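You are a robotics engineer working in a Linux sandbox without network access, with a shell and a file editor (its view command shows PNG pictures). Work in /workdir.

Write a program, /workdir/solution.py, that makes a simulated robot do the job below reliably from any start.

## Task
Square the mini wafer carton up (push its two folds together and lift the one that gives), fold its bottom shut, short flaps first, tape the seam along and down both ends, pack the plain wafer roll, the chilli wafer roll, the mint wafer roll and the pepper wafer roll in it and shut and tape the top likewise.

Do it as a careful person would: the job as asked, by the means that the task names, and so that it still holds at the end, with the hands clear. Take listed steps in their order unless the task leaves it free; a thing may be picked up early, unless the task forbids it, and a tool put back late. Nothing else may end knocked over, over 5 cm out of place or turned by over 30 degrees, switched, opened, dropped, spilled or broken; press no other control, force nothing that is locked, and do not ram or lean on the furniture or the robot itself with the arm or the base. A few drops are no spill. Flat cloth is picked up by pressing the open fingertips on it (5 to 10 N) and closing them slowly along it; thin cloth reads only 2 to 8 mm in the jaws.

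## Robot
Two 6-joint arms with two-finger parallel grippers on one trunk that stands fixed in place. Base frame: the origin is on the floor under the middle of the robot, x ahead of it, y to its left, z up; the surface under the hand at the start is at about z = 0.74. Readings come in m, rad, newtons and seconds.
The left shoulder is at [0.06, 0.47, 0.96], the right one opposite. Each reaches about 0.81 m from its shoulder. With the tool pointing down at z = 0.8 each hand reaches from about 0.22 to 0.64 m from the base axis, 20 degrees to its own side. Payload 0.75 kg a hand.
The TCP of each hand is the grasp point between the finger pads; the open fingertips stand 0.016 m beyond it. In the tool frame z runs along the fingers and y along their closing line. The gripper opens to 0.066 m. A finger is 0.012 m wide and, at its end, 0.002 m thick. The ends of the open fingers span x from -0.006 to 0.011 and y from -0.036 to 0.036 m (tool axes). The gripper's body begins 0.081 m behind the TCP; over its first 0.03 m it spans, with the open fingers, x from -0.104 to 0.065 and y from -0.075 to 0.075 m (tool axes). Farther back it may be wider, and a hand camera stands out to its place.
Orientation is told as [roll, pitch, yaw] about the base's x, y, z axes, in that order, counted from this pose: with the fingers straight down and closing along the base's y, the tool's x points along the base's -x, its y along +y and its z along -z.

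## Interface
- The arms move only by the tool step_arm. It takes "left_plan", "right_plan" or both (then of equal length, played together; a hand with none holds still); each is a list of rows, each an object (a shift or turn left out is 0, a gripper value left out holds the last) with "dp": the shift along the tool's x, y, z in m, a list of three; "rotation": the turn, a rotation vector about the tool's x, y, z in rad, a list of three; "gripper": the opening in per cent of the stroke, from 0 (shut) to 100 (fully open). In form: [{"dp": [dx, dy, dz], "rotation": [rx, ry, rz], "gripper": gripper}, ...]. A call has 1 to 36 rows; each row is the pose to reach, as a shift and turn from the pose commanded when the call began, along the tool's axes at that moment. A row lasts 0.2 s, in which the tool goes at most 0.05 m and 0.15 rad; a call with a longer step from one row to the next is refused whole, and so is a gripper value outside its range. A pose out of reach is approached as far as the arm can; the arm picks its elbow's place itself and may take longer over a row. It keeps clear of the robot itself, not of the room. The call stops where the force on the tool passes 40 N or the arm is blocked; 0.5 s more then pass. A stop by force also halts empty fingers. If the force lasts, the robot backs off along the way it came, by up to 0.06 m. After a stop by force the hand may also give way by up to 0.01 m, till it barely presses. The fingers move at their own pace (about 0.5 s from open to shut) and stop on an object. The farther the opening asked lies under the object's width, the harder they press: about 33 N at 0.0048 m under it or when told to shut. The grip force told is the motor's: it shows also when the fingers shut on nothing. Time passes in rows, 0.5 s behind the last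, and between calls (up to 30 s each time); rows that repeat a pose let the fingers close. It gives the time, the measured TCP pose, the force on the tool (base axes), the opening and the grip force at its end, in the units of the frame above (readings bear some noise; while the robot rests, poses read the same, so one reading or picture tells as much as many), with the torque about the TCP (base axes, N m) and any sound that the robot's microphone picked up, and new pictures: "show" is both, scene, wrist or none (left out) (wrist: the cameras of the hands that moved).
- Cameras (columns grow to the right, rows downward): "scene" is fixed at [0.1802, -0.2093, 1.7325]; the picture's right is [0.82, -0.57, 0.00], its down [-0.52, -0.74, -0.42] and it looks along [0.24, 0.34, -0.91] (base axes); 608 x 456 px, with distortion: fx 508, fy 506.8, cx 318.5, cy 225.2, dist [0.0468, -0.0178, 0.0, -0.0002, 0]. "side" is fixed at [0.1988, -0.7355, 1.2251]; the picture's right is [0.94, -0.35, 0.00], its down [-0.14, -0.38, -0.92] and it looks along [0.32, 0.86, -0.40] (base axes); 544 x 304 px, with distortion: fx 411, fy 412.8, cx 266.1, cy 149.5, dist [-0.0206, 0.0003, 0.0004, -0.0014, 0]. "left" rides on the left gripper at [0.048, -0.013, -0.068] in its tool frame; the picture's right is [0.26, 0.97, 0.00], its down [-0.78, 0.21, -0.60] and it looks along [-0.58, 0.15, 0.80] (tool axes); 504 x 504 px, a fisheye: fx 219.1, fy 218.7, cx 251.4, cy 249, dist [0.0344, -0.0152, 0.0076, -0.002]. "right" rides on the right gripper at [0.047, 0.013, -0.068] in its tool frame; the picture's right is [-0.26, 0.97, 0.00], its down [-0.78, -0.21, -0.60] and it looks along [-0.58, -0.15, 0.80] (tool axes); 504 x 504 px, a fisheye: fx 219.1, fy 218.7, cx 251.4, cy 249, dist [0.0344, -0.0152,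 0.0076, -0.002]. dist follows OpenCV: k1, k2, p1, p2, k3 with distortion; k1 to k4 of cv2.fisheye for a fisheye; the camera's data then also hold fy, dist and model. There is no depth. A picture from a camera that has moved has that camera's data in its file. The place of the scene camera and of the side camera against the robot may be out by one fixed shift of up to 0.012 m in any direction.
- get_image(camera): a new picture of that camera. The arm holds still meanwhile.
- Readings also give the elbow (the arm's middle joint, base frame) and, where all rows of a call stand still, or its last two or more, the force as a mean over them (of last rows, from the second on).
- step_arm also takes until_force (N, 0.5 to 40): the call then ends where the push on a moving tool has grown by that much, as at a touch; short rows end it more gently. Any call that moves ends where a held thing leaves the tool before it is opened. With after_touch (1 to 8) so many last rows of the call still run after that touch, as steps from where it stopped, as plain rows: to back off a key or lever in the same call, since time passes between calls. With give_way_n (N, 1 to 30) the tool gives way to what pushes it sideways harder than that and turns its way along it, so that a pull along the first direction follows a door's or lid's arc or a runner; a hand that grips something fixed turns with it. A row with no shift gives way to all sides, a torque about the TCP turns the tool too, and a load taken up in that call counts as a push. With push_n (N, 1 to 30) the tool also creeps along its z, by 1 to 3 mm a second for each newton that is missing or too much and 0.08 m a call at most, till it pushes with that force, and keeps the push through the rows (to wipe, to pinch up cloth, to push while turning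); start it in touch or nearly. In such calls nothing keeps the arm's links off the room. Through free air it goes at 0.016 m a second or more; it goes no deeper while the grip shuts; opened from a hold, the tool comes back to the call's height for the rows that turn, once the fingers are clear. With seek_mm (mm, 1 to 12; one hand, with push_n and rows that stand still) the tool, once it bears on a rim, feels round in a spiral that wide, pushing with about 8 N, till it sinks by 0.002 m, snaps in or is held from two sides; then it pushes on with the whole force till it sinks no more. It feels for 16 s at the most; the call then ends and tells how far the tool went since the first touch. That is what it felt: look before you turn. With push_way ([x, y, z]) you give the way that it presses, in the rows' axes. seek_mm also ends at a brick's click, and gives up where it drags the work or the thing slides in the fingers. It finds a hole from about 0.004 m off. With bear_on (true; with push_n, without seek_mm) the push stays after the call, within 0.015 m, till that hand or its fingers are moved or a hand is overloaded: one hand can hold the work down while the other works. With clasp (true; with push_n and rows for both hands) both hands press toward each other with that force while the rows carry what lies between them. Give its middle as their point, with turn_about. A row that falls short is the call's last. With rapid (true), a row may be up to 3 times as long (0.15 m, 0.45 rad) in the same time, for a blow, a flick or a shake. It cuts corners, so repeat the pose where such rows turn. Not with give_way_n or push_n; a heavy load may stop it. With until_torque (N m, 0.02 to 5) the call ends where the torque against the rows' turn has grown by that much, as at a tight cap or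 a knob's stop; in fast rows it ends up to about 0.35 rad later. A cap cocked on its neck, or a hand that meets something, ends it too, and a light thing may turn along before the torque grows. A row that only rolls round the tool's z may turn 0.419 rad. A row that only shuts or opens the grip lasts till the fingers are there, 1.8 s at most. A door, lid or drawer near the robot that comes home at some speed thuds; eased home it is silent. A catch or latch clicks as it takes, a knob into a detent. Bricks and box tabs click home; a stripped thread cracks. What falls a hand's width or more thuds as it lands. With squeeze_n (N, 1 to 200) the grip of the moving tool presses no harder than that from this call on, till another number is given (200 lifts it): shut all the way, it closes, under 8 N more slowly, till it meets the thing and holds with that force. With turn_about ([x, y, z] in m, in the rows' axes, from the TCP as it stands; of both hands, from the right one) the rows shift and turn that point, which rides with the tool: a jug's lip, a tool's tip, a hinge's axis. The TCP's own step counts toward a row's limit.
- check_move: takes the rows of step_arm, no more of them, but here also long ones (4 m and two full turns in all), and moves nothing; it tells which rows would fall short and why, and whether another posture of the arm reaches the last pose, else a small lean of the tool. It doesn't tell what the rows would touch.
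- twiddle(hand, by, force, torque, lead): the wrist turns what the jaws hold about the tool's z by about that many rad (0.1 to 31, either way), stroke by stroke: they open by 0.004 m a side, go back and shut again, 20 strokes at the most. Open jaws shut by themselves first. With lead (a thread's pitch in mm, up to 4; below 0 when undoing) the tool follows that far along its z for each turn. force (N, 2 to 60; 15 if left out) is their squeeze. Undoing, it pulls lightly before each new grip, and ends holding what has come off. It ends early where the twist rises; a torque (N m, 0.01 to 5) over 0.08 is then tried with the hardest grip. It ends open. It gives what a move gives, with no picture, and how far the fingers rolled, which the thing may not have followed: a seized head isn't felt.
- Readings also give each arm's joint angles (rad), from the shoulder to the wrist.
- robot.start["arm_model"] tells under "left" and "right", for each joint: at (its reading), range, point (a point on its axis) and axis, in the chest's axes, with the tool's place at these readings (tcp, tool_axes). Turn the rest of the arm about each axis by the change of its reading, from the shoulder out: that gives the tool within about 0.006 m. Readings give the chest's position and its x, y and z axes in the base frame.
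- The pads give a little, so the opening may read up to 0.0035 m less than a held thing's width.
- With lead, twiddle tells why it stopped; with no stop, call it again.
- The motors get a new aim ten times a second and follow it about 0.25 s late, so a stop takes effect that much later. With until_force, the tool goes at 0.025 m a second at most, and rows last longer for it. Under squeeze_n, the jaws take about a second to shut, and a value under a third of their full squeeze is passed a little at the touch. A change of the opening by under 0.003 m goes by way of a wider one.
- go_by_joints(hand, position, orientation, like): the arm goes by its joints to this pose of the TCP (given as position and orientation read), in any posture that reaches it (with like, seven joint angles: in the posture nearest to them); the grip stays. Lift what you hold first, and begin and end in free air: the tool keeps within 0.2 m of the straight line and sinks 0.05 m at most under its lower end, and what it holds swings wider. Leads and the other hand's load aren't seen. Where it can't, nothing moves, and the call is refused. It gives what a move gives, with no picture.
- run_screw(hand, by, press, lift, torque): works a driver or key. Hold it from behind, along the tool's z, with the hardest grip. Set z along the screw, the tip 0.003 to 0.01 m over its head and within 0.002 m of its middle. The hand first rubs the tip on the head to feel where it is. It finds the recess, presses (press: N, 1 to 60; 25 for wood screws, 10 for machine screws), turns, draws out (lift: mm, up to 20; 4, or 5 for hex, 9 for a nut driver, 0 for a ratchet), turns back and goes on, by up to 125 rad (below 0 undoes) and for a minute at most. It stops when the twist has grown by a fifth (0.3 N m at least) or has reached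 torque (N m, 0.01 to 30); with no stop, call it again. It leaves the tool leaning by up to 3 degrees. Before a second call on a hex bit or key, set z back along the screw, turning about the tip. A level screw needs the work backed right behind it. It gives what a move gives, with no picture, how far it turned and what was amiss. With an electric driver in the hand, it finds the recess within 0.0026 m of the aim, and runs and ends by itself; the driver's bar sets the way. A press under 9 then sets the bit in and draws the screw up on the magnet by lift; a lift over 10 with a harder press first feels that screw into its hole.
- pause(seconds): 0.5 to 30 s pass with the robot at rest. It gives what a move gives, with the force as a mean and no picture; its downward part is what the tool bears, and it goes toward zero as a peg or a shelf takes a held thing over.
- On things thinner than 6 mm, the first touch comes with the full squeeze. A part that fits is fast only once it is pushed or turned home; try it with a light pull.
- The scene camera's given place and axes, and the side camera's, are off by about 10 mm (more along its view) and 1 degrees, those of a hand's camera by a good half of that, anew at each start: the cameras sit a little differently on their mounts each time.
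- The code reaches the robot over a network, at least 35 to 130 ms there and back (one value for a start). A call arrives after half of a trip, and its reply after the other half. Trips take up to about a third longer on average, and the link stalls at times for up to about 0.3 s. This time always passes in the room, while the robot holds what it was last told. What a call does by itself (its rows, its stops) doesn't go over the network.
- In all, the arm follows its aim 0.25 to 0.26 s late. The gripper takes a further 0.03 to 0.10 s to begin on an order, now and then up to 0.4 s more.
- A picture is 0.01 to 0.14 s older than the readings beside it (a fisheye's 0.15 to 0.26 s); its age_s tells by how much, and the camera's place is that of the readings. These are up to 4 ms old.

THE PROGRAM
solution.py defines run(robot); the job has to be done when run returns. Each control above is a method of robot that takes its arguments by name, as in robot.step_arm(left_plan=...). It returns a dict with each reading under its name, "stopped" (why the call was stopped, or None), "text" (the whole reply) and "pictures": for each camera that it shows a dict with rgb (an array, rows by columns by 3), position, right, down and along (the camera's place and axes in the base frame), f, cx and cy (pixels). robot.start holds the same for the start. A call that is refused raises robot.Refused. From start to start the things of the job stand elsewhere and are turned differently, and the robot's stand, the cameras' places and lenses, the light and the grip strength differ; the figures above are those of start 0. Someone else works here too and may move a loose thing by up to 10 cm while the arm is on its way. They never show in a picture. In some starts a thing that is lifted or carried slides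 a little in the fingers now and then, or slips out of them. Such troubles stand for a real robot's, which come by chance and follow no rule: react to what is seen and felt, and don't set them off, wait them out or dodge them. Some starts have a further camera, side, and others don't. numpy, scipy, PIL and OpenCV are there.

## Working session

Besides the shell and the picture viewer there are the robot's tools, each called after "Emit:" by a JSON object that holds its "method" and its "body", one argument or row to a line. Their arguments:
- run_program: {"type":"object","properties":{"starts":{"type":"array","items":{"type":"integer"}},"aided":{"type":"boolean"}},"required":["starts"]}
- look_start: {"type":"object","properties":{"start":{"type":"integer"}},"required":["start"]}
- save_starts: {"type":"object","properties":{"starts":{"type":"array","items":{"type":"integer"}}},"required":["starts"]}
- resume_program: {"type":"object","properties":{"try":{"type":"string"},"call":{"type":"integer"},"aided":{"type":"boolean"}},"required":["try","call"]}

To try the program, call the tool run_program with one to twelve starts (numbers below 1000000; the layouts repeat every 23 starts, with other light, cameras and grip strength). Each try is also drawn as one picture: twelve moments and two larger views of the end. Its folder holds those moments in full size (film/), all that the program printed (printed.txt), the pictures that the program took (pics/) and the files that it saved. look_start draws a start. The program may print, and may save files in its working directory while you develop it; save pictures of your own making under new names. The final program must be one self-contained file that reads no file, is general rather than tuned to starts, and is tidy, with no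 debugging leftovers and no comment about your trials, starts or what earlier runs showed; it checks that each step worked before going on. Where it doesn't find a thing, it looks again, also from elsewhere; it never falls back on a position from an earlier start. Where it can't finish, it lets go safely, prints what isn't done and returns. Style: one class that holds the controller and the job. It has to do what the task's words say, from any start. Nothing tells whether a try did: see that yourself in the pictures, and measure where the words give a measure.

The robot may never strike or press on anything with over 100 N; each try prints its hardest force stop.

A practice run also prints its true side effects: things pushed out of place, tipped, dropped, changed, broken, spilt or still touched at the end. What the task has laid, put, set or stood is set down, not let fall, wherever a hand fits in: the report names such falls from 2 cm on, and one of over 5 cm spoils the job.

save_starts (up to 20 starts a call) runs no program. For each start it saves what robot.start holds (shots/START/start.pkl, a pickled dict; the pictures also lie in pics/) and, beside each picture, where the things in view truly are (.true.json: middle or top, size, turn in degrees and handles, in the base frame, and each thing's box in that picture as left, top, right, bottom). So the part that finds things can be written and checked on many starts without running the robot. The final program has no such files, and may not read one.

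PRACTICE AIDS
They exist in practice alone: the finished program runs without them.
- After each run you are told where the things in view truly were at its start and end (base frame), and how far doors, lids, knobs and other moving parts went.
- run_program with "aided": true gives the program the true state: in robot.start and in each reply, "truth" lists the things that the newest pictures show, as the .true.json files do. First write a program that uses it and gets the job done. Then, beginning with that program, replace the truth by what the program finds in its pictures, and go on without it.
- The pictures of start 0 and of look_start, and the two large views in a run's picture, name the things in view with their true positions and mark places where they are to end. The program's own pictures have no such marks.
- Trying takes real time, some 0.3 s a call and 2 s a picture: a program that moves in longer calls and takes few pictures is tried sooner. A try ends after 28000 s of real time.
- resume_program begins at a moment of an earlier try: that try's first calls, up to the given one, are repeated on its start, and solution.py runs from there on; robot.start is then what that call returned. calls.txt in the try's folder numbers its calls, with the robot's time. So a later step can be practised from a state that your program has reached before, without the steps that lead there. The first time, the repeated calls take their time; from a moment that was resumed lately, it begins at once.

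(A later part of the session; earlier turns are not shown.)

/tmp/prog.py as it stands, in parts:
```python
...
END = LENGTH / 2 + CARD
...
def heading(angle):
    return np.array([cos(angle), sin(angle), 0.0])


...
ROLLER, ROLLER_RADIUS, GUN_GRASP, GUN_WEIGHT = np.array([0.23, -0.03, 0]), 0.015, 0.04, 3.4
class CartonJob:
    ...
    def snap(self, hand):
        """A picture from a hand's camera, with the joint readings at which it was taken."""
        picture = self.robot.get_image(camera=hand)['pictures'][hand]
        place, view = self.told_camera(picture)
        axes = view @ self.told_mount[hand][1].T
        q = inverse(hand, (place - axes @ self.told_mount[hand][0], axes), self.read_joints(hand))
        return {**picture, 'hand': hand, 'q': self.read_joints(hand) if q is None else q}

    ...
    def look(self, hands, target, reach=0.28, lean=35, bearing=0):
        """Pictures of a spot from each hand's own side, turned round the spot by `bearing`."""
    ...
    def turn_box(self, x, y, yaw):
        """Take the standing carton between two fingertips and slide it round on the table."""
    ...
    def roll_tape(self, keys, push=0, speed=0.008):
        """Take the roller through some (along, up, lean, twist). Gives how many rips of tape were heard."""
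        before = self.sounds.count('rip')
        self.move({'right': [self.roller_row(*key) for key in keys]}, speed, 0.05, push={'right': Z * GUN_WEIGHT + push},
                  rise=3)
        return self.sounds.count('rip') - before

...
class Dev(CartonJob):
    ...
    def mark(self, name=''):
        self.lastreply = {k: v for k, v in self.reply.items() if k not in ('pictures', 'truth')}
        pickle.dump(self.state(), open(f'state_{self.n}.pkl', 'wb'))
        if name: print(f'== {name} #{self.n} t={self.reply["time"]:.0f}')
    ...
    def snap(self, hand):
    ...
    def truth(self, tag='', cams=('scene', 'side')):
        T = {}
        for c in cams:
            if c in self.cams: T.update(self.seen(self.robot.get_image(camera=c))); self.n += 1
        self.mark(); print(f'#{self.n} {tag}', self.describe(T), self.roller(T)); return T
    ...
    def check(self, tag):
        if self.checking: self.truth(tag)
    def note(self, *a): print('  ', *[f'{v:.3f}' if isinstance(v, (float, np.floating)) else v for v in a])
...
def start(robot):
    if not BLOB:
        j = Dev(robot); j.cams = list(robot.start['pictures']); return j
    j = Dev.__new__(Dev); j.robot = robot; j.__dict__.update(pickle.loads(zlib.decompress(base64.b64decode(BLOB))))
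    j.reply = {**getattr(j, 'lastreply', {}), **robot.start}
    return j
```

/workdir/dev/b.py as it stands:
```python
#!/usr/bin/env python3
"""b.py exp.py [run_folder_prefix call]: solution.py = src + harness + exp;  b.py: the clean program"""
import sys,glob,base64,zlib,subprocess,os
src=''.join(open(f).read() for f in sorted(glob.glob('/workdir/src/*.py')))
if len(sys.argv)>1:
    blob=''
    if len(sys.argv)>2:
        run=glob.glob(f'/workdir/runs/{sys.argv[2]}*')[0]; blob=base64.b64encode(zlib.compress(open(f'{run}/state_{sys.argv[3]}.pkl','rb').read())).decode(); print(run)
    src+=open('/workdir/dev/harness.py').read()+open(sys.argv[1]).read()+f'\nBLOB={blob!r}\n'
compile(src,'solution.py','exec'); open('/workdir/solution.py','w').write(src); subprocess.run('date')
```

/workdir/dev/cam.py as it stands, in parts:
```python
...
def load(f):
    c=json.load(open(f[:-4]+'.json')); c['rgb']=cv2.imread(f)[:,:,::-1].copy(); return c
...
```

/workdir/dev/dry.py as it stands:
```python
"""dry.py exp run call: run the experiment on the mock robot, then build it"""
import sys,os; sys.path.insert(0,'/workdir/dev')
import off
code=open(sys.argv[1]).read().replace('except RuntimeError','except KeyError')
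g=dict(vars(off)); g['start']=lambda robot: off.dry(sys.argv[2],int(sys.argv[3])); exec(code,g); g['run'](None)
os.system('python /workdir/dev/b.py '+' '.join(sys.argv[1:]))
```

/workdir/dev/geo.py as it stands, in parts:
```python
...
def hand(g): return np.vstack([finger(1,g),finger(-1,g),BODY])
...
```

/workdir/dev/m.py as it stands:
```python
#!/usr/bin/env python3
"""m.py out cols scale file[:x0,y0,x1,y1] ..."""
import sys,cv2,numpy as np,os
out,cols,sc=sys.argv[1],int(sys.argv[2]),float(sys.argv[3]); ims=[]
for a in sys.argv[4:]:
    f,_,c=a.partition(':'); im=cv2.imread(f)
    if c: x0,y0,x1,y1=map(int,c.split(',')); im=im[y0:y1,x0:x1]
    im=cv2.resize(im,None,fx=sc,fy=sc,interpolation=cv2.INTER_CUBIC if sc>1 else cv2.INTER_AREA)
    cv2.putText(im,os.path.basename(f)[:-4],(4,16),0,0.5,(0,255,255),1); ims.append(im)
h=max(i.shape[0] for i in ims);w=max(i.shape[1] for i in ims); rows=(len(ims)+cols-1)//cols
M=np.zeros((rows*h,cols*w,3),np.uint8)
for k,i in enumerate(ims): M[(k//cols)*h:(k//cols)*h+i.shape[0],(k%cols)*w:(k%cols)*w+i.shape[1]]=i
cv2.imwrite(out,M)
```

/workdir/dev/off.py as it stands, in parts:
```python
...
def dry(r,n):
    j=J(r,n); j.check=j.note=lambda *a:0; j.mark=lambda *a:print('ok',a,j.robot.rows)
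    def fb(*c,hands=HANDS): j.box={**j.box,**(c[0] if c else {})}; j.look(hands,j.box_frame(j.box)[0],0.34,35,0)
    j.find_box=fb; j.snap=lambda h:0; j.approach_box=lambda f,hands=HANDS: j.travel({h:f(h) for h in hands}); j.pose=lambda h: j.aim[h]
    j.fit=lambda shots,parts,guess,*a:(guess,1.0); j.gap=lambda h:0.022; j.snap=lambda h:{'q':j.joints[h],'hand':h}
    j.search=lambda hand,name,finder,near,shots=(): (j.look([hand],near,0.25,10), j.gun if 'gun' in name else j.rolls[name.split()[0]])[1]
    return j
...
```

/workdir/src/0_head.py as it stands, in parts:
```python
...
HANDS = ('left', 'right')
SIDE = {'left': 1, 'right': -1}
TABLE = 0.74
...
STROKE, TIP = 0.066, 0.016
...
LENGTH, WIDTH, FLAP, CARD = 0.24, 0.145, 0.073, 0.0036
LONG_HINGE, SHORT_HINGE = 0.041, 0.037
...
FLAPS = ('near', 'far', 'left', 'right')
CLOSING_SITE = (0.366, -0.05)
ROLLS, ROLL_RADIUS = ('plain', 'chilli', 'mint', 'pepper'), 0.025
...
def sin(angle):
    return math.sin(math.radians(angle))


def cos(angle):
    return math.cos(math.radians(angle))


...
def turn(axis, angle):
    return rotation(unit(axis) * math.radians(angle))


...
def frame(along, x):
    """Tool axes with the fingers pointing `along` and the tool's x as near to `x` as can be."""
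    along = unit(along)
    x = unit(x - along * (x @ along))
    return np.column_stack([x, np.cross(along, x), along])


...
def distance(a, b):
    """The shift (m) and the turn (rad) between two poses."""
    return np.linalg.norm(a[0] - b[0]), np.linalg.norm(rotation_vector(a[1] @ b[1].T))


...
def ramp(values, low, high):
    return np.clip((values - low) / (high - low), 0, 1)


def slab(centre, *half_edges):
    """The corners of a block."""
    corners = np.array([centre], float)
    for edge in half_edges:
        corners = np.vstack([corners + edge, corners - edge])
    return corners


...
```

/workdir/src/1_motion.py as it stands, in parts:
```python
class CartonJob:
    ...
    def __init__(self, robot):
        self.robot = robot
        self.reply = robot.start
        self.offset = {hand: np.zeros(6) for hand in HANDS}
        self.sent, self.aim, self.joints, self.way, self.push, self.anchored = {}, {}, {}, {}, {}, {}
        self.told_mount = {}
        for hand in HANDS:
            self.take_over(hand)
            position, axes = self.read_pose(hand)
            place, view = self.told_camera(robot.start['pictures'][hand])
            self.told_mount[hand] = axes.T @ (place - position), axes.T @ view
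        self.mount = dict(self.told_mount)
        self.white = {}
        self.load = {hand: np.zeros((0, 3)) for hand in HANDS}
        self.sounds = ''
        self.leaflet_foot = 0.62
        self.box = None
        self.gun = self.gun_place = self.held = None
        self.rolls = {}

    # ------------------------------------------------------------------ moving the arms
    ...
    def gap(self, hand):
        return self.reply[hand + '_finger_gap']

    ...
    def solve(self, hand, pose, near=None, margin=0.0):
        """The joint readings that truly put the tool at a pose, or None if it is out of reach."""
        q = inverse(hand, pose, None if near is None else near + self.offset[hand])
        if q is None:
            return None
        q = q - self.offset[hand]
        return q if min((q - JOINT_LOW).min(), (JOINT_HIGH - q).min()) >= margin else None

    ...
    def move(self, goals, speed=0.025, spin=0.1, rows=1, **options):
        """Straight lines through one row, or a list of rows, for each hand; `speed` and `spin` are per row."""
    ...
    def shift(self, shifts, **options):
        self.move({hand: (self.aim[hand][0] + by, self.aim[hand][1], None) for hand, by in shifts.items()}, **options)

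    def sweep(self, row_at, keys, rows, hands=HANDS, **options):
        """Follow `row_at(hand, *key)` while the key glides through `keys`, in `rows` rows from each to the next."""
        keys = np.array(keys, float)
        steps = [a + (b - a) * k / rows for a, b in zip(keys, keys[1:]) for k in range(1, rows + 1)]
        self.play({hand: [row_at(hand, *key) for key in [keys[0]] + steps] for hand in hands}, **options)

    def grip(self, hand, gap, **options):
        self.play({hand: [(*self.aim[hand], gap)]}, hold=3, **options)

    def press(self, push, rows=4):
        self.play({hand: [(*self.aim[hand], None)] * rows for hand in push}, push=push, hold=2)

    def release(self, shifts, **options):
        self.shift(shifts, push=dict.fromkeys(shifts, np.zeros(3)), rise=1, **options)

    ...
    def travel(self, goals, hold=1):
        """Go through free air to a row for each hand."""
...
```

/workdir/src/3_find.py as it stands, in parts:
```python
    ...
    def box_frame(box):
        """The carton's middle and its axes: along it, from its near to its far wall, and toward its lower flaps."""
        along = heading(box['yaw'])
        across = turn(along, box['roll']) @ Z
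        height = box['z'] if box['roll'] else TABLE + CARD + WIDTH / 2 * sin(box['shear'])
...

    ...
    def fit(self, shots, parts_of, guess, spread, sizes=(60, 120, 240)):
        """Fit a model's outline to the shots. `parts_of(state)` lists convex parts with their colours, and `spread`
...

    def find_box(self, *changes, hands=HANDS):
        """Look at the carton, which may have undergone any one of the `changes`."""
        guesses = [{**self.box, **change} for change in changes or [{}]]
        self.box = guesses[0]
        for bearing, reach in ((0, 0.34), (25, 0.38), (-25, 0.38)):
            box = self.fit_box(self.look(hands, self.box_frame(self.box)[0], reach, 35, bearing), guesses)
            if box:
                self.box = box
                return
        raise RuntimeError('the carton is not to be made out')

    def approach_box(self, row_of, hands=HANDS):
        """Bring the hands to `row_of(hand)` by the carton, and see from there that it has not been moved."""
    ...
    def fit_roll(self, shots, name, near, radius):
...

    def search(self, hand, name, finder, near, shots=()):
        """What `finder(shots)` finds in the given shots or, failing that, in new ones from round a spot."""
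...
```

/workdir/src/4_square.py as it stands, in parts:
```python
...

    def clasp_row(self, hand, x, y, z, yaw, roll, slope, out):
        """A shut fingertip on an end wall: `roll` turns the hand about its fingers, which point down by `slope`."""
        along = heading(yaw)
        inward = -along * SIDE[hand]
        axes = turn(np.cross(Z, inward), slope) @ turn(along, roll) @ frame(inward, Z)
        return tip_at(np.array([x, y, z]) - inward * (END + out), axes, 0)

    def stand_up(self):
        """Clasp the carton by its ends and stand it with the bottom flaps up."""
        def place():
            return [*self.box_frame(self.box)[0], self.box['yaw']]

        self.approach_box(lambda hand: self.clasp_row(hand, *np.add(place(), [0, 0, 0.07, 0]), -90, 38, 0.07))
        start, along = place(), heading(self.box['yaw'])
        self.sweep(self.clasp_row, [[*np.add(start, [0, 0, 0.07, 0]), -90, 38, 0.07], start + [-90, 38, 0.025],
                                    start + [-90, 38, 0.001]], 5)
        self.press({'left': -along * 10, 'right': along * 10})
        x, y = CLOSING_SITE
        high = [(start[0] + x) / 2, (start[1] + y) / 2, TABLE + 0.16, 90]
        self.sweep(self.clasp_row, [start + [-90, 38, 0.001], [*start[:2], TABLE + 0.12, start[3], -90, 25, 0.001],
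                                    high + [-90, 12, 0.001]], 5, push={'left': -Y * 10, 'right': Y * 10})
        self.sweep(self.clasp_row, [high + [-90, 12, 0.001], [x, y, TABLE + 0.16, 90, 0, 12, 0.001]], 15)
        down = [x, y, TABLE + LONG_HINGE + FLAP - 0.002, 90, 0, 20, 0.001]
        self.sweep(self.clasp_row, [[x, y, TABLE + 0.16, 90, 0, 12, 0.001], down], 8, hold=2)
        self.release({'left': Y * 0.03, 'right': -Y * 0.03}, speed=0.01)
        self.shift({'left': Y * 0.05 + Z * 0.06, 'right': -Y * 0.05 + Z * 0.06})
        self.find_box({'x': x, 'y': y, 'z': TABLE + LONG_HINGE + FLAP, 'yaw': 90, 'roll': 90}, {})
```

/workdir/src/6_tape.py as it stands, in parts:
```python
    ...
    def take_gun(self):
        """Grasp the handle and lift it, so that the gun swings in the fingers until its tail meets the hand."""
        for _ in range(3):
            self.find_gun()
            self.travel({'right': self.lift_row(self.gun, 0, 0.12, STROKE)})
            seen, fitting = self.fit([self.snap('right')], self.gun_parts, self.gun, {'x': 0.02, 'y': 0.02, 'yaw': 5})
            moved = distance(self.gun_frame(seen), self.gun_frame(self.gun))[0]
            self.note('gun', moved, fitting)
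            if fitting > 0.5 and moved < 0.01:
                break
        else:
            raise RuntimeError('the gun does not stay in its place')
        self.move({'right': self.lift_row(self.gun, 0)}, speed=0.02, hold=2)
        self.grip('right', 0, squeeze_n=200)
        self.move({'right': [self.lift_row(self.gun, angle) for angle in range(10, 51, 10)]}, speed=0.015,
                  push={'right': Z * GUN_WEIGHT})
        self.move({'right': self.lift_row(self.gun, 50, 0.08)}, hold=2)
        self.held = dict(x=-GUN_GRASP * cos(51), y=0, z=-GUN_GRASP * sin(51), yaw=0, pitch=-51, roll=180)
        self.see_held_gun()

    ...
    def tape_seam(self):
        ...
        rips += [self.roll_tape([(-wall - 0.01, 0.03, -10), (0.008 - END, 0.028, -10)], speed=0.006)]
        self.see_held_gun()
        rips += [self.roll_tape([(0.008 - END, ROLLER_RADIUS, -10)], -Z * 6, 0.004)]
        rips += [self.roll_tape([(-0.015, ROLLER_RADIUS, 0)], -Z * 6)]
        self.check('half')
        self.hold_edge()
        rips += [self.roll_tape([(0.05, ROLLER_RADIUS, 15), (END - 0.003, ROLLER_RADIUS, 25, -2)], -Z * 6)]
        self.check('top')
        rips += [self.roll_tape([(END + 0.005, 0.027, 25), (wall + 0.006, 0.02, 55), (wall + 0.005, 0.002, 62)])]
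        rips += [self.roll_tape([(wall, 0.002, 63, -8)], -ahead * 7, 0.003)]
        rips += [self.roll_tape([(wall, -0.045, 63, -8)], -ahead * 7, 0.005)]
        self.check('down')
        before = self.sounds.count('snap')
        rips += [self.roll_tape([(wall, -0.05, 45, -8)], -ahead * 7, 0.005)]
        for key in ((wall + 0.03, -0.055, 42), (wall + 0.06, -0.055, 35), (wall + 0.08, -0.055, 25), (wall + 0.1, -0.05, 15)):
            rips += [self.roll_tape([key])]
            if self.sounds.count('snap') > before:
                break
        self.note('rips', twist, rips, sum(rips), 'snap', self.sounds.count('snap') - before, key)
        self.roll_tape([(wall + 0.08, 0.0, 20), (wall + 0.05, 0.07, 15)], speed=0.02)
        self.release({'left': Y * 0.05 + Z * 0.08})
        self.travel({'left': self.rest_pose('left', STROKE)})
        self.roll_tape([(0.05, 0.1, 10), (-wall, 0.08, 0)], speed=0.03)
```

```bash
cd /workdir; python dev/m.py /tmp/a.png 2 1.4 runs/069_start1/pics/212_scene.png:150,100,500,400 runs/069_start1/pics/213_side.png:100,0,450,300 runs/069_start1/pics/228_left.png:80,100,430,400 runs/069_start1/pics/229_right.png:80,100,430,400
```

```text
(no output)
```

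View /tmp/a.png

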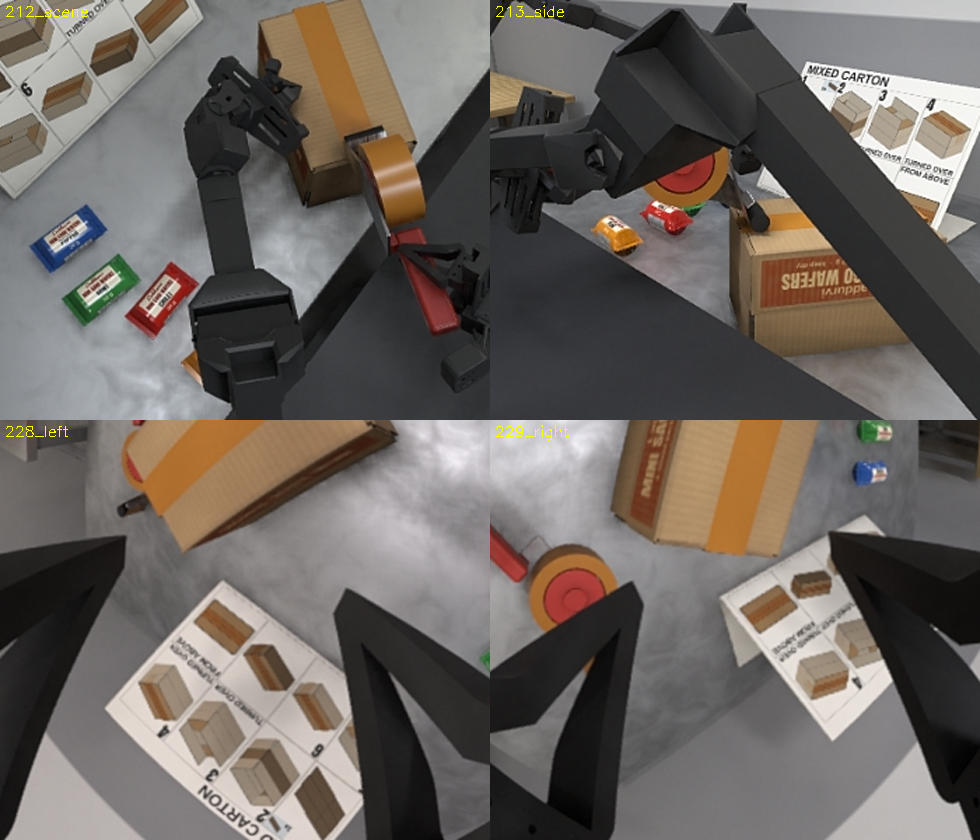

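```bash
cd /workdir; grep -n "def run" -A32 runs/058_start15/solution.py | cut -c1-260 | grep -v BLOB=; grep -n "def gunat" -A8 dev/lib.py; grep -n "def run" -A32 runs/057_start15/solution.py | cut -c1-260 | grep -v BLOB=; cut -c1-200 runs/057_start15/printed.txt | tail -24
```

```text
248:def run(robot):
249-    x = X(robot); resume(x,BLOB); mock=x.r.__class__.__name__=='Mock'
250-    C,a=np.array([0.378,-0.0835,0.8965]),142; u=az(a); r=0.015; W=Z*3.4; w=az(a-90)
251-    G=(np.array([0.1354,0.0276,0.1509]),np.array([[0.6268,-0.0018,0.7792],[-0.0028,-1,0],[0.7791,-0.0022,-0.6268]]))
252-    m=(lambda: G) if mock else lambda: gunmeas(x,'side',C,u)
253-    def g(s,z,psi,roll=0):
254-        p,R=gunat(G,C+u*s+Z*z,u,psi); return p,R@Rz(math.radians(roll))
255-    e=0.1236; G=m()
256-    x.go(right=g(-e+0.008,0.028,-10),v=0.008,hold=1)
257-    x.go(right=g(-e+0.008,r,-10),fr=W-Z*6,v=0.004,hold=1,tag='down'); m()
258-    x.go(right=g(-0.015,r,0),v=0.008,hold=1)
259-    x.by(left=Z*0.05+u*0.02,fl=[0,0,0],ramp=2)
260-    RL=frame(-az(80)*sd(50)-Z*cd(50),x=Z); P=C+w*0.058+u*0.0
261-    x.by(left=[0,0.08,0.03],gl=0)
262-    x.swing(left=tipto(P+Z*0.05+w*0.03+u*0.03,RL)); x.go(left=tipto(P+Z*0.02,RL)); x.go(left=tipto(P+Z*0.004,RL),v=0.008,fl=[0,0,-14],hold=1)
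263-    x.go(right=[g(0.05,r,15),g(e-0.003,r,25,-2)],v=0.008,hold=1,tag='top4'); m()
264-    x.go(right=g(e+0.005,r+0.012,25),fr=W,v=0.008)
265-    x.go(right=[g(e+r+0.006,0.02,55),g(e+r+0.005,0.002,62)],v=0.008,hold=1,tag='out'); m()
266-    x.go(right=g(e+r,0.002,63,-8),fr=W-u*7,v=0.004,w=0.04,hold=1,tag='wall'); m()
267-    x.go(right=g(e+r,-0.055,63,-8),v=0.006,hold=1,tag='wall2'); m()
268-    for psi in (55,45,38,30):
269-        x.go(right=g(e+r,-0.055,psi,-8),v=0.006,w=0.05,hold=1,tag=f'psi{psi}'); m()
270-        if 'snap' in x.last['text']: break
271-    x.go(right=g(e+r+0.04,-0.05,psi),fr=W,v=0.006,hold=1,tag='away'); m()
272-
245:def gunat(G,P,u,psi):
246-    a=-Z*cd(psi)-u*sd(psi); b=-u*cd(psi)+Z*sd(psi); R=np.column_stack([a,b,np.cross(a,b)])@G[1].T
247-    return P-R@G[0],R
248:def run(robot):
249-    x = X(robot); resume(x,BLOB); mock=x.r.__class__.__name__=='Mock'
250-    C,a=np.array([0.378,-0.0835,0.8965]),142; u=az(a); r=0.015; W=Z*3.4; w=az(a-90)
251-    G=(np.array([0.1354,0.0276,0.1509]),np.array([[0.6268,-0.0018,0.7792],[-0.0028,-1,0],[0.7791,-0.0022,-0.6268]]))
252-    m=(lambda: G) if mock else lambda: gunmeas(x,'side',C,u)
253-    def g(s,z,psi,roll=0):
254-        p,R=gunat(G,C+u*s+Z*z,u,psi); return p,R@Rz(math.radians(roll))
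255-    e=0.1236
256-    p,R=x.cmd['left']; tip=p+R[:,2]*0.016
257-    x.go(right=[g(-e-r-0.03,0.03,-10),g(-e-r-0.015,-0.038,-10)],v=0.015,hold=1); G=m()
258-    z=-0.038
259-    for roll in (0,6,11,15):
260-        x.go(right=g(-e-r,z,-10,roll),fr=W+u*5,v=0.005,w=0.04,hold=1,tag=f'roll{roll}'); z+=0.002
261-        if 'rip' in x.last['text']: break
262-    x.go(right=g(-e-r,-0.005,-10,roll),v=0.006,hold=1,tag='up'); m()
263-    x.go(right=g(-e-r-0.01,0.03,-10,0),fr=W,v=0.006,w=0.04,hold=1,tag='edge'); m()
264-
   roller s,l,z [-154.   -1.  -44.] psi -10 lat 0 twist 0.0 M [-0.01, 0.06, 0.04]
#111 roll0 |r 541,-196,1048 e=-2,4,-4 eR=-1,-0,1 F=9,1,-2 g=21.8/22
#112 roll6 |r 541,-195,1054 e=-2,4,-0 eR=-1,-1,2 F=3,-2,-7 g=22.7/22
#113 roll11 |r 541,-196,1056 e=-2,3,-0 eR=-1,-1,3 F=4,-3,-8 g=23.5/22
   T: heard: rip
#114 up |r 540,-196,1085 e=-3,4,-0 eR=-1,-1,3 F=0,-2,-6 g=23.8/22
   T: heard: rip
   roller s,l,z [-139.   -1.   -8.] psi -8 lat 1 twist 7.3 M [-0.36, -0.8, 0.08]
#116 edge |r 551,-206,1118 e=-0,-0,-2 eR=-0,-0,-0 F=-5,-2,-6 g=21.8/22
   T: heard: rip
   roller s,l,z [-151.   -5.   24.] psi -9 lat -2 twist 0.6 M [0.04, -0.06, -0.05]
```

```bash
cd /workdir; cat > dev/x.py <<'E'
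def run(robot):
    j=start(robot); j.verbose=True
    ahead, wall = heading(j.box['yaw']), END + ROLLER_RADIUS
    try:
        j.roll_tape([(END + 0.005, 0.027, 25), (wall + 0.008, 0.02, 55), (wall + 0.012, -0.012, 63)]); j.check('out')
        for depth in (0, 0.005, 0.01, 0.015, 0.02):
            r=j.roll_tape([(wall-depth, -0.012, 63)], -ahead * 5, 0.004); j.check(f'd{depth}')
            if r: break
        for up in (-0.025,-0.035,-0.045):
            r=j.roll_tape([(wall-depth, up, 63)], -ahead * 5, 0.004); j.check(f'u{up}')
        before = j.sounds.count('snap')
        for key in ((wall + 0.01, -0.05, 55),(wall + 0.03, -0.05, 45), (wall + 0.05, -0.05, 38),(wall + 0.065, -0.05, 30), (wall + 0.08, -0.05, 25), (wall + 0.1, -0.05, 15)):
            j.roll_tape([key]); j.check('pull')
            if j.sounds.count('snap') > before: break
    except RuntimeError as e: print('FAILED',e)
E
python dev/dry.py dev/x.py 069_start1 174
```

```text
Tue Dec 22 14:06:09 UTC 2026
/workdir/runs/069_start1
```

Emit:
{"method": "resume_program", "body": {
  "try": "069_start1",
  "call": 174,
  "aided": true
}}

```text
start 1: the program ran to its end; ended at 371 s after 36 calls; force stops 0; side effects: mixed case back bottom is still touched; tape gun is still touched; picture: runs/070_start1/film.png
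truly, at the start (base frame, m): mini wafer carton middle [0.432, 0.033, 0.742], turned -88.0 degrees; plain wafer roll middle [0.285, 0.288, 0.765], turned -98.0 degrees; mini wafer carton inside top [0.398, 0.031, 0.816], turned -88.0 degrees; chilli wafer roll middle [0.394, 0.282, 0.765], turned -91.0 degrees; mint wafer roll middle [0.472, 0.322, 0.765], turned -102.0 degrees; pepper wafer roll middle [0.559, 0.294, 0.765], turned -103.0 degrees; mini wafer carton front bottom flap middle [0.355, 0.03, 0.742], turned to 0.0 degrees (shut 90.0, open 0.0); mini wafer carton left bottom flap middle [0.357, 0.077, 0.748], turned to 0.0 degrees (shut 90.0, open 0.0); mini wafer carton back bottom flap middle [0.36, -0.115, 0.751], turned to 0.0 degrees (shut 90.0, open 0.0); mini wafer carton left wall middle [0.431, 0.08, 0.748], turned to 2.0 degrees (shut 90.0, open 0.0); mini wafer carton right bottom flap middle [0.366, -0.163, 0.744], turned to -0.0 degrees (shut 90.0, open 0.0); mini wafer carton back wall middle [0.438, -0.112, 0.751], turned to 178.0 degrees (shut 90.0, open 0.0); mini wafer carton front top flap middle [0.51, 0.035, 0.742], turned to 0.0 degrees (shut 90.0, open 0.0); mini wafer carton left top flap middle [0.504, 0.083, 0.748], turned to 0.0 degrees (shut 90.0, open 0.0); mini wafer carton back top flap middle [0.515, -0.109, 0.751], turned to 0.0 degrees (shut 90.0, open 0.0); red tape gun middle [0.434, -0.326, 0.769], turned 10.0 degrees
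truly, at the end (base frame, m): mini wafer carton middle [0.331, -0.151, 0.854], turned -36.0 degrees; plain wafer roll middle [0.285, 0.288, 0.765], turned -98.0 degrees; mini wafer carton inside top [0.374, -0.09, 0.889], turned -36.0 degrees; chilli wafer roll middle [0.394, 0.282, 0.765], turned -91.0 degrees; mint wafer roll middle [0.472, 0.322, 0.765], turned -102.0 degrees; pepper wafer roll middle [0.559, 0.294, 0.765], turned -103.0 degrees; mini wafer carton back bottom flap middle [0.396, -0.06, 0.894], turned to 90.3 degrees (shut 90.0, open 0.0); mini wafer carton back wall middle [0.418, -0.03, 0.854], turned to 90.2 degrees (shut 90.0, open 0.0); red tape gun middle [0.184, 0.051, 0.988], turned -38.0 degrees; mini wafer carton left bottom flap middle [0.306, -0.041, 0.891], turned to 90.0 degrees (shut 90.0, open 0.0); mini wafer carton front bottom flap middle [0.352, -0.121, 0.894], turned to 90.2 degrees (shut 90.0, open 0.0); mini wafer carton right bottom flap middle [0.443, -0.14, 0.891], turned to 90.0 degrees (shut 90.0, open 0.0); mini wafer carton back top flap middle [0.418, -0.031, 0.776], turned to 1.0 degrees (shut 90.0, open 0.0); mini wafer carton left wall middle [0.276, -0.019, 0.854], turned to 89.8 degrees (shut 90.0, open 0.0); mini wafer carton right wall middle [0.473, -0.162, 0.854], turned to 89.8 degrees (shut 90.0, open 0.0); mini wafer carton left top flap middle [0.276, -0.019, 0.78], turned to 0.0 degrees (shut 90.0, open 0.0)
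truly, parts that move: mini wafer carton front bottom flap turns from 90 (shut) to 0 (open) degrees: 0 at the start, 0 to 90.3 on the way, 90.2 at the end; mini wafer carton left bottom flap turns from 90 (shut) to 0 (open) degrees: 0 at the start, 0 to 90 on the way, 90 at the end; mini wafer carton back bottom flap turns from 90 (shut) to 0 (open) degrees: 0 at the start, 0 to 90.3 on the way, 90.3 at the end; mini wafer carton left wall turns from 90 (shut) to 0 (open) degrees: 2 at the start, 2 to 89.9 on the way, 89.8 at the end; mini wafer carton right bottom flap turns from 90 (shut) to 0 (open) degrees: -0 at the start, -0 to 90 on the way, 90 at the end; mini wafer carton back wall turns from 90 (shut) to 0 (open) degrees: 178 at the start, 90.1 to 178 on the way, 90.2 at the end; mini wafer carton front top flap turns from 90 (shut) to 0 (open) degrees: 0 at the start, 0 to 2.1 on the way, 0.7 at the end; mini wafer carton left top flap turns from 90 (shut) to 0 (open) degrees: 0 at the start, 0 to 0 on the way, 0 at the end
#175 run |r 136,106,992 e=-2,1,-3 F=3,-9,-4 g=22/33 
#177 out wall 90 bot 90/90/90/90 top ?/1/0/? c=374,-90,854 yaw -36 tilt 90 roller 154,-1,-14 est 155,1,-18 g=21.8/33
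#178 run |r 151,96,991 e=3,-2,-3 F=-3,8,-4 g=22/33 
#180 d0 wall 90 bot 90/90/90/90 top ?/1/0/? c=374,-90,854 yaw -36 tilt 90 roller 137,1,-16 est 136,3,-17 g=21.8/33
#181 run |r 153,94,993 e=1,-1,-2 F=-5,12,-4 g=22/33 
#183 d0.005 wall 90 bot 90/90/90/90 top ?/1/0/? c=374,-90,854 yaw -36 tilt 90 roller 136,2,-17 est 135,3,-17 g=21.8/33
#184 run |r 155,91,992 e=-1,-2,-3 F=-6,11,-4 g=22/33 heard: rip
#186 d0.01 wall 90 bot 90/90/90/90 top ?/1/0/? c=374,-90,854 yaw -36 tilt 90 roller 135,1,-22 est 131,2,-19 g=22.3/33
#187 run |r 155,90,979 e=-0,-2,-3 F=-4,1,-2 g=22/33 heard: rip
#189 u-0.025 wall 90 bot 90/90/90/90 top ?/1/0/? c=374,-90,854 yaw -36 tilt 90 roller 136,2,-38 est 131,3,-33 g=22.1/33
#190 run |r 157,90,970 e=1,-2,-2 F=-4,3,-2 g=22/33 
#192 u-0.035 wall 90 bot 90/90/90/90 top ?/1/0/? c=374,-90,854 yaw -36 tilt 90 roller 136,3,-47 est 129,3,-40 g=22.2/33
#193 run |r 157,90,961 e=1,-2,-1 F=-4,4,-2 g=22/33 
#195 u-0.045 wall 90 bot 90/90/90/90 top ?/1/0/? c=374,-90,854 yaw -36 tilt 90 roller 134,0,-55 est 130,3,-50 g=22.2/33
#196 run |r 154,94,970 e=1,-0,-7 F=-2,5,-5 g=22/33 
#198 pull wall 90 bot 90/90/90/90 top 1/1/0/? c=374,-90,854 yaw -36 tilt 90 roller 156,1,-63 est 149,2,-58 g=22.2/33
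#199 run |r 156,92,996 e=-1,1,-3 F=-2,8,-4 g=22/33 
#201 pull wall 90 bot 90/90/90/90 top 1/1/0/? c=374,-90,854 yaw -36 tilt 90 roller 179,-2,-57 est 172,-0,-54 g=22.2/33
#202 run |r 155,92,1008 e=-2,0,-3 F=-2,6,-4 g=22/33 
#204 pull wall 90 bot 90/90/90/90 top ?/1/0/? c=374,-90,854 yaw -36 tilt 90 roller 200,1,-56 est 192,1,-55 g=22.2/33
#205 run |r 162,88,1018 e=-1,1,-4 F=-1,1,-5 g=22/33 
#207 pull wall 90 bot 90/90/90/90 top ?/1/0/? c=374,-90,854 yaw -36 tilt 90 roller 213,1,-56 est 207,0,-55 g=22.2/33
#208 run |r 165,88,1024 e=1,2,-4 F=1,7,-3 g=22/33 heard: snap
#210 pull wall 90 bot 90/90/90/90 top ?/1/0/? c=374,-90,854 yaw -36 tilt 90 roller 223,-1,-52 est 219,-1,-54 g=21.7/33
```

```bash
cd /workdir; cut -c1-250 runs/062_start15/printed.txt | tail -42; ls runs/062_start15/pics
```

```text
#177 down |l 379,158,815 e=2,-1,4 eR=-1,-0,0 F=-3,16,7 g=0.1/17 |r 351,-122,807 e=3,-1,-0 eR=0,-0,-0 F=-4,-17,2 g=0.0/17
#178  walls r/b/l 89.6/90.5/89.6 bottom f/b/l/r 90.1/90.1/89.8/89.8 top f/b/l/r -0.3/1.3/0.4/-0 | C [0.438, 0.014, 0.783] yaw -92.0 tilt 90
#182  walls r/b/l 89.6/90.4/89.6 bottom f/b/l/r ?/?/89.8/89.8 top f/b/l/r -0.3/1.3/0.4/-0 | C [0.438, 0.014, 0.782] yaw -92.0 tilt 90
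[0.364  0.0161 0.74  ] 88.0
#187 grip |l 250,292,773 e=0,-0,1 eR=-0,-0,-0 F=1,-1,2 g=48.0/10
#191 in |l 400,-12,782 e=-0,0,-2 eR=0,-0,-0 F=-0,-2,0 g=48.0/10
#195  walls r/b/l 89.6/90.4/89.6 bottom f/b/l/r 90.1/90.1/?/89.8 top f/b/l/r -0.3/1.3/0.4/-0 | C [0.438, 0.014, 0.782] yaw -92.0 tilt 90
{'pla': [0.377, -0.009, 0.769], 'chi': [0.336, 0.262, 0.765], 'min': [0.422, 0.27, 0.765], 'pep': [0.508, 0.262, 0.765]}
#200 grip |l 337,285,773 e=1,1,1 eR=0,0,0 F=0,-1,3 g=48.2/10
#204 in |l 401,56,785 e=-1,-0,1 eR=0,0,-0 F=0,-1,1 g=48.2/11
#209  walls r/b/l 89.5/90.5/89.5 bottom f/b/l/r 90.1/90/89.7/? top f/b/l/r -0.3/1.3/-0.5/-0 | C [0.439, 0.01, 0.782] yaw -95.0 tilt 90
{'pla': [0.377, -0.014, 0.769], 'chi': [0.38, 0.066, 0.772], 'min': [0.422, 0.27, 0.765], 'pep': [0.508, 0.262, 0.765]}
#214 grip |l 422,293,773 e=0,1,1 eR=0,0,0 F=1,-1,2 g=48.0/10
#218 in |l 404,-11,805 e=4,-7,21 eR=-2,-2,0 F=0,-0,17 g=44.8/11
#223  walls r/b/l 89.5/90.5/89.5 bottom f/b/l/r 90/90/?/89.7 top f/b/l/r -0.3/1.2/-0.5/-0 | C [0.439, 0.01, 0.782] yaw -95.0 tilt 90
{'pla': [0.379, -0.01, 0.769], 'chi': [0.381, 0.087, 0.772], 'min': [0.378, -0.079, 0.772], 'pep': [0.508, 0.262, 0.765]}
#228 grip |l 508,285,772 e=0,1,-0 eR=-0,0,0 F=-0,-0,2 g=48.1/10
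#232 in |l 402,52,783 e=-0,0,-1 eR=0,0,0 F=0,-2,0 g=48.1/10
#236  walls r/b/l 89.5/90.5/89.5 bottom f/b/l/r 90/90/89.7/? top f/b/l/r -0.3/1.2/-0.5/-0 | C [0.44, 0.016, 0.782] yaw -95.0 tilt 90
{'pla': [0.379, -0.012, 0.769], 'chi': [0.383, 0.115, 0.772], 'min': [0.38, -0.063, 0.772], 'pep': [0.38, 0.056, 0.769]}ls: cannot access 'runs/062_start15/pics': No such file or directory
```

```bash
cd /workdir; python - <<'E'
import re
p='src/6_tape.py'; s=open(p).read()
a=s.index("        rips += [self.roll_tape([(END + 0.005, 0.027, 25)"); b=s.index("        self.note('rips'")
s=s[:a]+'''        rips += [self.roll_tape([(END + 0.005, 0.027, 25), (wall + 0.008, 0.02, 55), (wall + 0.012, -0.012, 63)])]
        for depth in (0.004, 0.009, 0.014, 0.019):
            rips += [self.roll_tape([(wall - depth, -0.012, 63)], -ahead * 5, 0.004)]
            if rips[-1]:
                break
        rips += [self.roll_tape([(wall - depth - 0.002, -0.036, 63)], -ahead * 5, 0.004)]
        self.check('down')
        before = self.sounds.count('snap')
        self.roll_tape([(wall + 0.01, -0.038, 58), (wall + 0.05, -0.03, 45)])
        for key in ((wall + 0.07, -0.02, 38), (wall + 0.08, -0.005, 33), (wall + 0.09, 0.02, 30), (wall + 0.09, 0.05, 25)):
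            self.roll_tape([key])
            if self.sounds.count('snap') > before:
                break
'''+s[b:]
s=s.replace("self.note('rips', twist, rips,","self.note('rips', twist, depth, rips,")
s=s.replace("[(wall + 0.08, 0.0, 20), (wall + 0.05, 0.07, 15)]","[(wall + 0.06, 0.07, 20)]")
open(p,'w').write(s)

p='src/3_find.py'; s=open(p).read()
s=s.replace('''    def find_box(self, *changes, hands=HANDS):
        """Look at the carton, which may have undergone any one of the `changes`."""
''','''    def find_box(self, *changes, hands=HANDS):
        """Look at the carton, which may have undergone any one of the `changes`."""
        hands = [hand for hand in hands if not len(self.load[hand])]
''')
s=s.replace('''        for _ in range(3):
            self.travel({hand: row_of(hand) for hand in hands})
            box, fitting = self.fit([self.snap(hand) for hand in hands], self.box_parts, self.box,''','''        eyes = [hand for hand in hands if not len(self.load[hand])] or [hand for hand in HANDS if hand not in hands]
        for _ in range(3):
            self.travel({hand: row_of(hand) for hand in hands})
            box, fitting = self.fit([self.snap(hand) for hand in eyes], self.box_parts, self.box,''')
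open(p,'w').write(s)

p='src/4_square.py'; s=open(p).read()
a=s.index("    def stand_up(self):")
s=s[:a]+'''    def clasp(self, height):
        """Take the carton between a fingertip of each hand. Gives its x, y and yaw."""
        def key(up, out):
            return self.box['x'], self.box['y'], height + up, self.box['yaw'], -90, 38, out

        self.approach_box(lambda hand: self.clasp_row(hand, *key(0.07, 0.07)))
        self.sweep(self.clasp_row, [key(0.07, 0.07), key(0, 0.025), key(0, 0.001)], 5)
        self.press({hand: -heading(self.box['yaw']) * SIDE[hand] * 10 for hand in HANDS})
        return self.box['x'], self.box['y'], self.box['yaw']

    def unclasp(self):
        self.release({hand: Y * SIDE[hand] * 0.025 + Z * 0.005 for hand in HANDS}, speed=0.01)
        self.shift({hand: Y * SIDE[hand] * 0.04 + Z * 0.09 for hand in HANDS})

    def stand_up(self):
        """Stand the squared carton with its bottom flaps up."""
        height, high, standing = self.box_frame(self.box)[0][2], TABLE + 0.16, TABLE + LONG_HINGE + FLAP
        (x, y, yaw), site = self.clasp(height), CLOSING_SITE
        turning = (x + site[0]) / 2, (y + site[1]) / 2, high, 90, -90, 12
        self.sweep(self.clasp_row, [(x, y, height, yaw, -90, 38), (x, y, TABLE + 0.12, yaw, -90, 25), turning], 5,
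                   push={'left': -Y * 10, 'right': Y * 10})
        self.sweep(self.clasp_row, [turning, (*site, high, 90, 0, 12)], 15)
        self.sweep(self.clasp_row, [(*site, high, 90, 0, 12), (*site, standing - 0.002, 90, 0, 20)], 8, hold=2)
        self.unclasp()
        self.find_box({'x': site[0], 'y': site[1], 'z': standing, 'yaw': 90, 'roll': 90}, {})

    def turn_over(self):
        """Stand the carton on its taped bottom."""
        height, high, standing = self.box['z'] - 0.02, TABLE + 0.16, TABLE + LONG_HINGE + CARD / 2
        (x, y, yaw), site = self.clasp(height), PACKING_SITE
        self.sweep(self.clasp_row, [(x, y, height, yaw, -90, 38), (x, y, high, 90, -90, 12)], 7,
                   push={'left': -Y * 10, 'right': Y * 10})
        self.sweep(self.clasp_row, [(x, y, high, 90, -90, 12), (x, y, high, 90, 90, 12)], 30)
        self.check('turned')
        self.sweep(self.clasp_row, [(x, y, high, 90, 90, 12), (*site, standing + 0.05, 90, 90, 35),
                                    (*site, standing + 0.016, 90, 90, 42)], 7, hold=2)
        self.check('down')
        self.unclasp()
        self.find_box({'x': site[0], 'y': site[1], 'z': standing, 'yaw': 90, 'lower': 90, **dict.fromkeys(FLAPS, 0)}, {})
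'''
s=s.replace("def clasp_row(self, hand, x, y, z, yaw, roll, slope, out):","def clasp_row(self, hand, x, y, z, yaw, roll, slope, out=0.001):")
open(p,'w').write(s)

p='src/0_head.py'; s=open(p).read()
s=s.replace("CLOSING_SITE = (0.366, -0.05)","CLOSING_SITE, PACKING_SITE, TAPING_SITE = (0.366, -0.05), (0.366, 0.015), (0.372, -0.092, 144)")
open(p,'w').write(s)

p='src/1_motion.py'; s=open(p).read()
s=s.replace("        self.rolls = {}\n","        self.rolls, self.packed = {}, {}\n")
open(p,'w').write(s)
E
cat > src/7_pack.py <<'E'

    # ------------------------------------------------------------------ packing

    @staticmethod
    def roll_row(middle, along, tilt, up=0.0, gap=None):
        """The left hand round a roll. It leans back along the roll, and by `tilt` round it."""
        upright = turn(along, tilt) @ Z
        return middle + along * 0.022 + upright * 0.008 + Z * up, frame(along * sin(20) - upright * cos(20), -along), gap

    def take_roll(self, name):
        for _ in range(4):
            middle, yaw = self.rolls[name]
            along = heading(yaw)
            tilts = [tilt for tilt in (0, -12, 12, -24, 24)
                     if all(self.solve('left', self.roll_row(middle, along, tilt, up), margin=0.4 * (up < 0.1)) is not None
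                            for up in (0, 0.18))]
            if not tilts:
                raise RuntimeError(f'the {name} roll is out of reach')
            self.travel({'left': self.roll_row(middle, along, tilts[0], 0.1, STROKE)})
            self.rolls[name] = self.search('left', f'{name} roll', lambda shots: self.fit_roll(shots, name, middle, 0.2),
                                           middle, [self.snap('left')])
            self.note('roll', *middle[:2], yaw, *self.rolls[name][0][:2], self.rolls[name][1], tilts[0])
            if distance(self.aim['left'], self.roll_row(self.rolls[name][0], along, tilts[0], 0.1))[0] < 0.012:
                break
        else:
            raise RuntimeError(f'the {name} roll does not stay in its place')
        middle, yaw = self.rolls[name]
        along = heading(yaw)
        self.move({'left': [self.roll_row(middle, along, tilts[0], up) for up in (0.05, 0)]}, speed=0.02, hold=2)
        self.grip('left', 0, squeeze_n=12)
        if not 0.04 < self.gap('left') < 0.056:
            raise RuntimeError(f'the {name} roll is not in the hand')
        position, axes = self.aim['left']
        self.load['left'] = (slab(middle, along * 0.052, np.cross(along, Z) * ROLL_RADIUS, Z * ROLL_RADIUS) - position) @ axes
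        self.shift({'left': Z * 0.18})

    def berth(self):
        """Where along the carton the next roll is to enter and to end, so that it nudges the others the least."""
        wanted = (0.06, -0.06, 0.026, -0.026)[len(self.packed)]
        spots, options = [-1, *sorted(self.packed.values()), 1], []
        for k, (low, high) in enumerate(zip(spots, spots[1:])):
            first, last = max(-0.06, 0.054 * k - 0.092), min(0.06, 0.092 - 0.054 * (len(self.packed) - k))
            for end in np.arange(first, last, 0.002):
                entry = np.clip(end, min(low + 0.056, (low + high) / 2), max(high - 0.056, (low + high) / 2))
                nudge = max(0, low + 0.054 - end) + max(0, end + 0.054 - high)
                options.append((0.7 * nudge + abs(end - wanted) + 9 * max(0, abs(entry) - 0.06), entry, end))
        return min(options)[1:]

    def lay_roll(self):
        """Set the held roll down across the carton."""
        def row(hand, spot, up, gap=None):
            centre, axes = self.box_frame(self.box)
            across = heading(self.box['yaw'] - 90)
            middle = centre * [1, 1, 0] + axes[:, 0] * spot + across * 0.005 + Z * (TABLE + 2 * CARD + ROLL_RADIUS)
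            return self.roll_row(middle, across, 16 * np.sign(spot) * ramp(abs(spot), 0.03, 0.06), up, gap)

        entry, end = self.berth()
        self.note('berth', entry, end)
        self.approach_box(lambda hand: row(hand, entry * 0.6, 0.17), ['left'])
        self.sweep(row, [(entry * 0.6, 0.17), (entry, 0.05)], 8, ['left'])
        self.sweep(row, [(entry, 0.05), ((entry + end) / 2, 0.012), (end, -0.002)], 6, ['left'], hold=2)
        self.grip('left', 0.058, squeeze_n=200)
        self.load['left'] = np.zeros((0, 3))
        self.sweep(row, [(end, 0), (end, 0.05), (end * 0.5, 0.11), (0, 0.17)], 4, ['left'])

    def see_packed(self):
        """Look down into the carton, and note where along it each roll lies."""
        self.grip('left', STROKE)
        shots, (centre, axes) = [self.snap('left')], self.box_frame(self.box)
        self.packed = {}
        for name in ROLLS:
            found = self.fit_roll(shots, name, centre, 0.14)
            if found and (np.abs((found[0] - centre) @ axes[:, :2]) < (LENGTH / 2, WIDTH / 2)).all():
                self.packed[name] = (found[0] - centre) @ axes[:, 0]
        self.note('packed', self.packed)

    def pack(self, name):
        self.take_roll(name)
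        self.lay_roll()
        self.see_packed()
        self.find_box(hands=['right'])
E
cat > dev/x.py <<'E'
def run(robot):
    j=start(robot); j.packed={}
    try:
        j.turn_box(0.385,-0.04,90); j.mark('back')
        j.turn_over(); j.mark('over')
        for name in ROLLS:
            j.pack(name); j.mark(name)
            T=j.truth(); print({n[:3]:t['centre'] for n,t in T.items() if 'roll' in n})
    except RuntimeError as e: print('FAILED',e)
E
python - <<'E'
s=open('/workdir/dev/off.py').read()
s=s.replace("j.gap=lambda h:0.022;","j.gap=lambda h:0.022 if h=='right' else 0.048; j.truth=lambda *a:{}; j.see_packed=lambda: j.packed.update({len(j.packed):[0.06,-0.06,0.026,-0.026][len(j.packed)]});")
s=s.replace("j.look(hands,j.box_frame","j.look([h for h in hands if not len(j.load[h])],j.box_frame")
s=s.replace("(j.look([hand],near,0.25,10), j.gun","(shots or j.look([hand],near,0.25,10), j.gun")
open('/workdir/dev/off.py','w').write(s)
E
python dev/dry.py dev/x.py 069_start1 194
```

```text
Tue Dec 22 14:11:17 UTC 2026
/workdir/runs/069_start1
ok ('back',) 68
ok ('over',) 188
ok ('plain',) 282
{}
ok ('chilli',) 380
{}
ok ('mint',) 472
{}
ok ('pepper',) 564
{}
```

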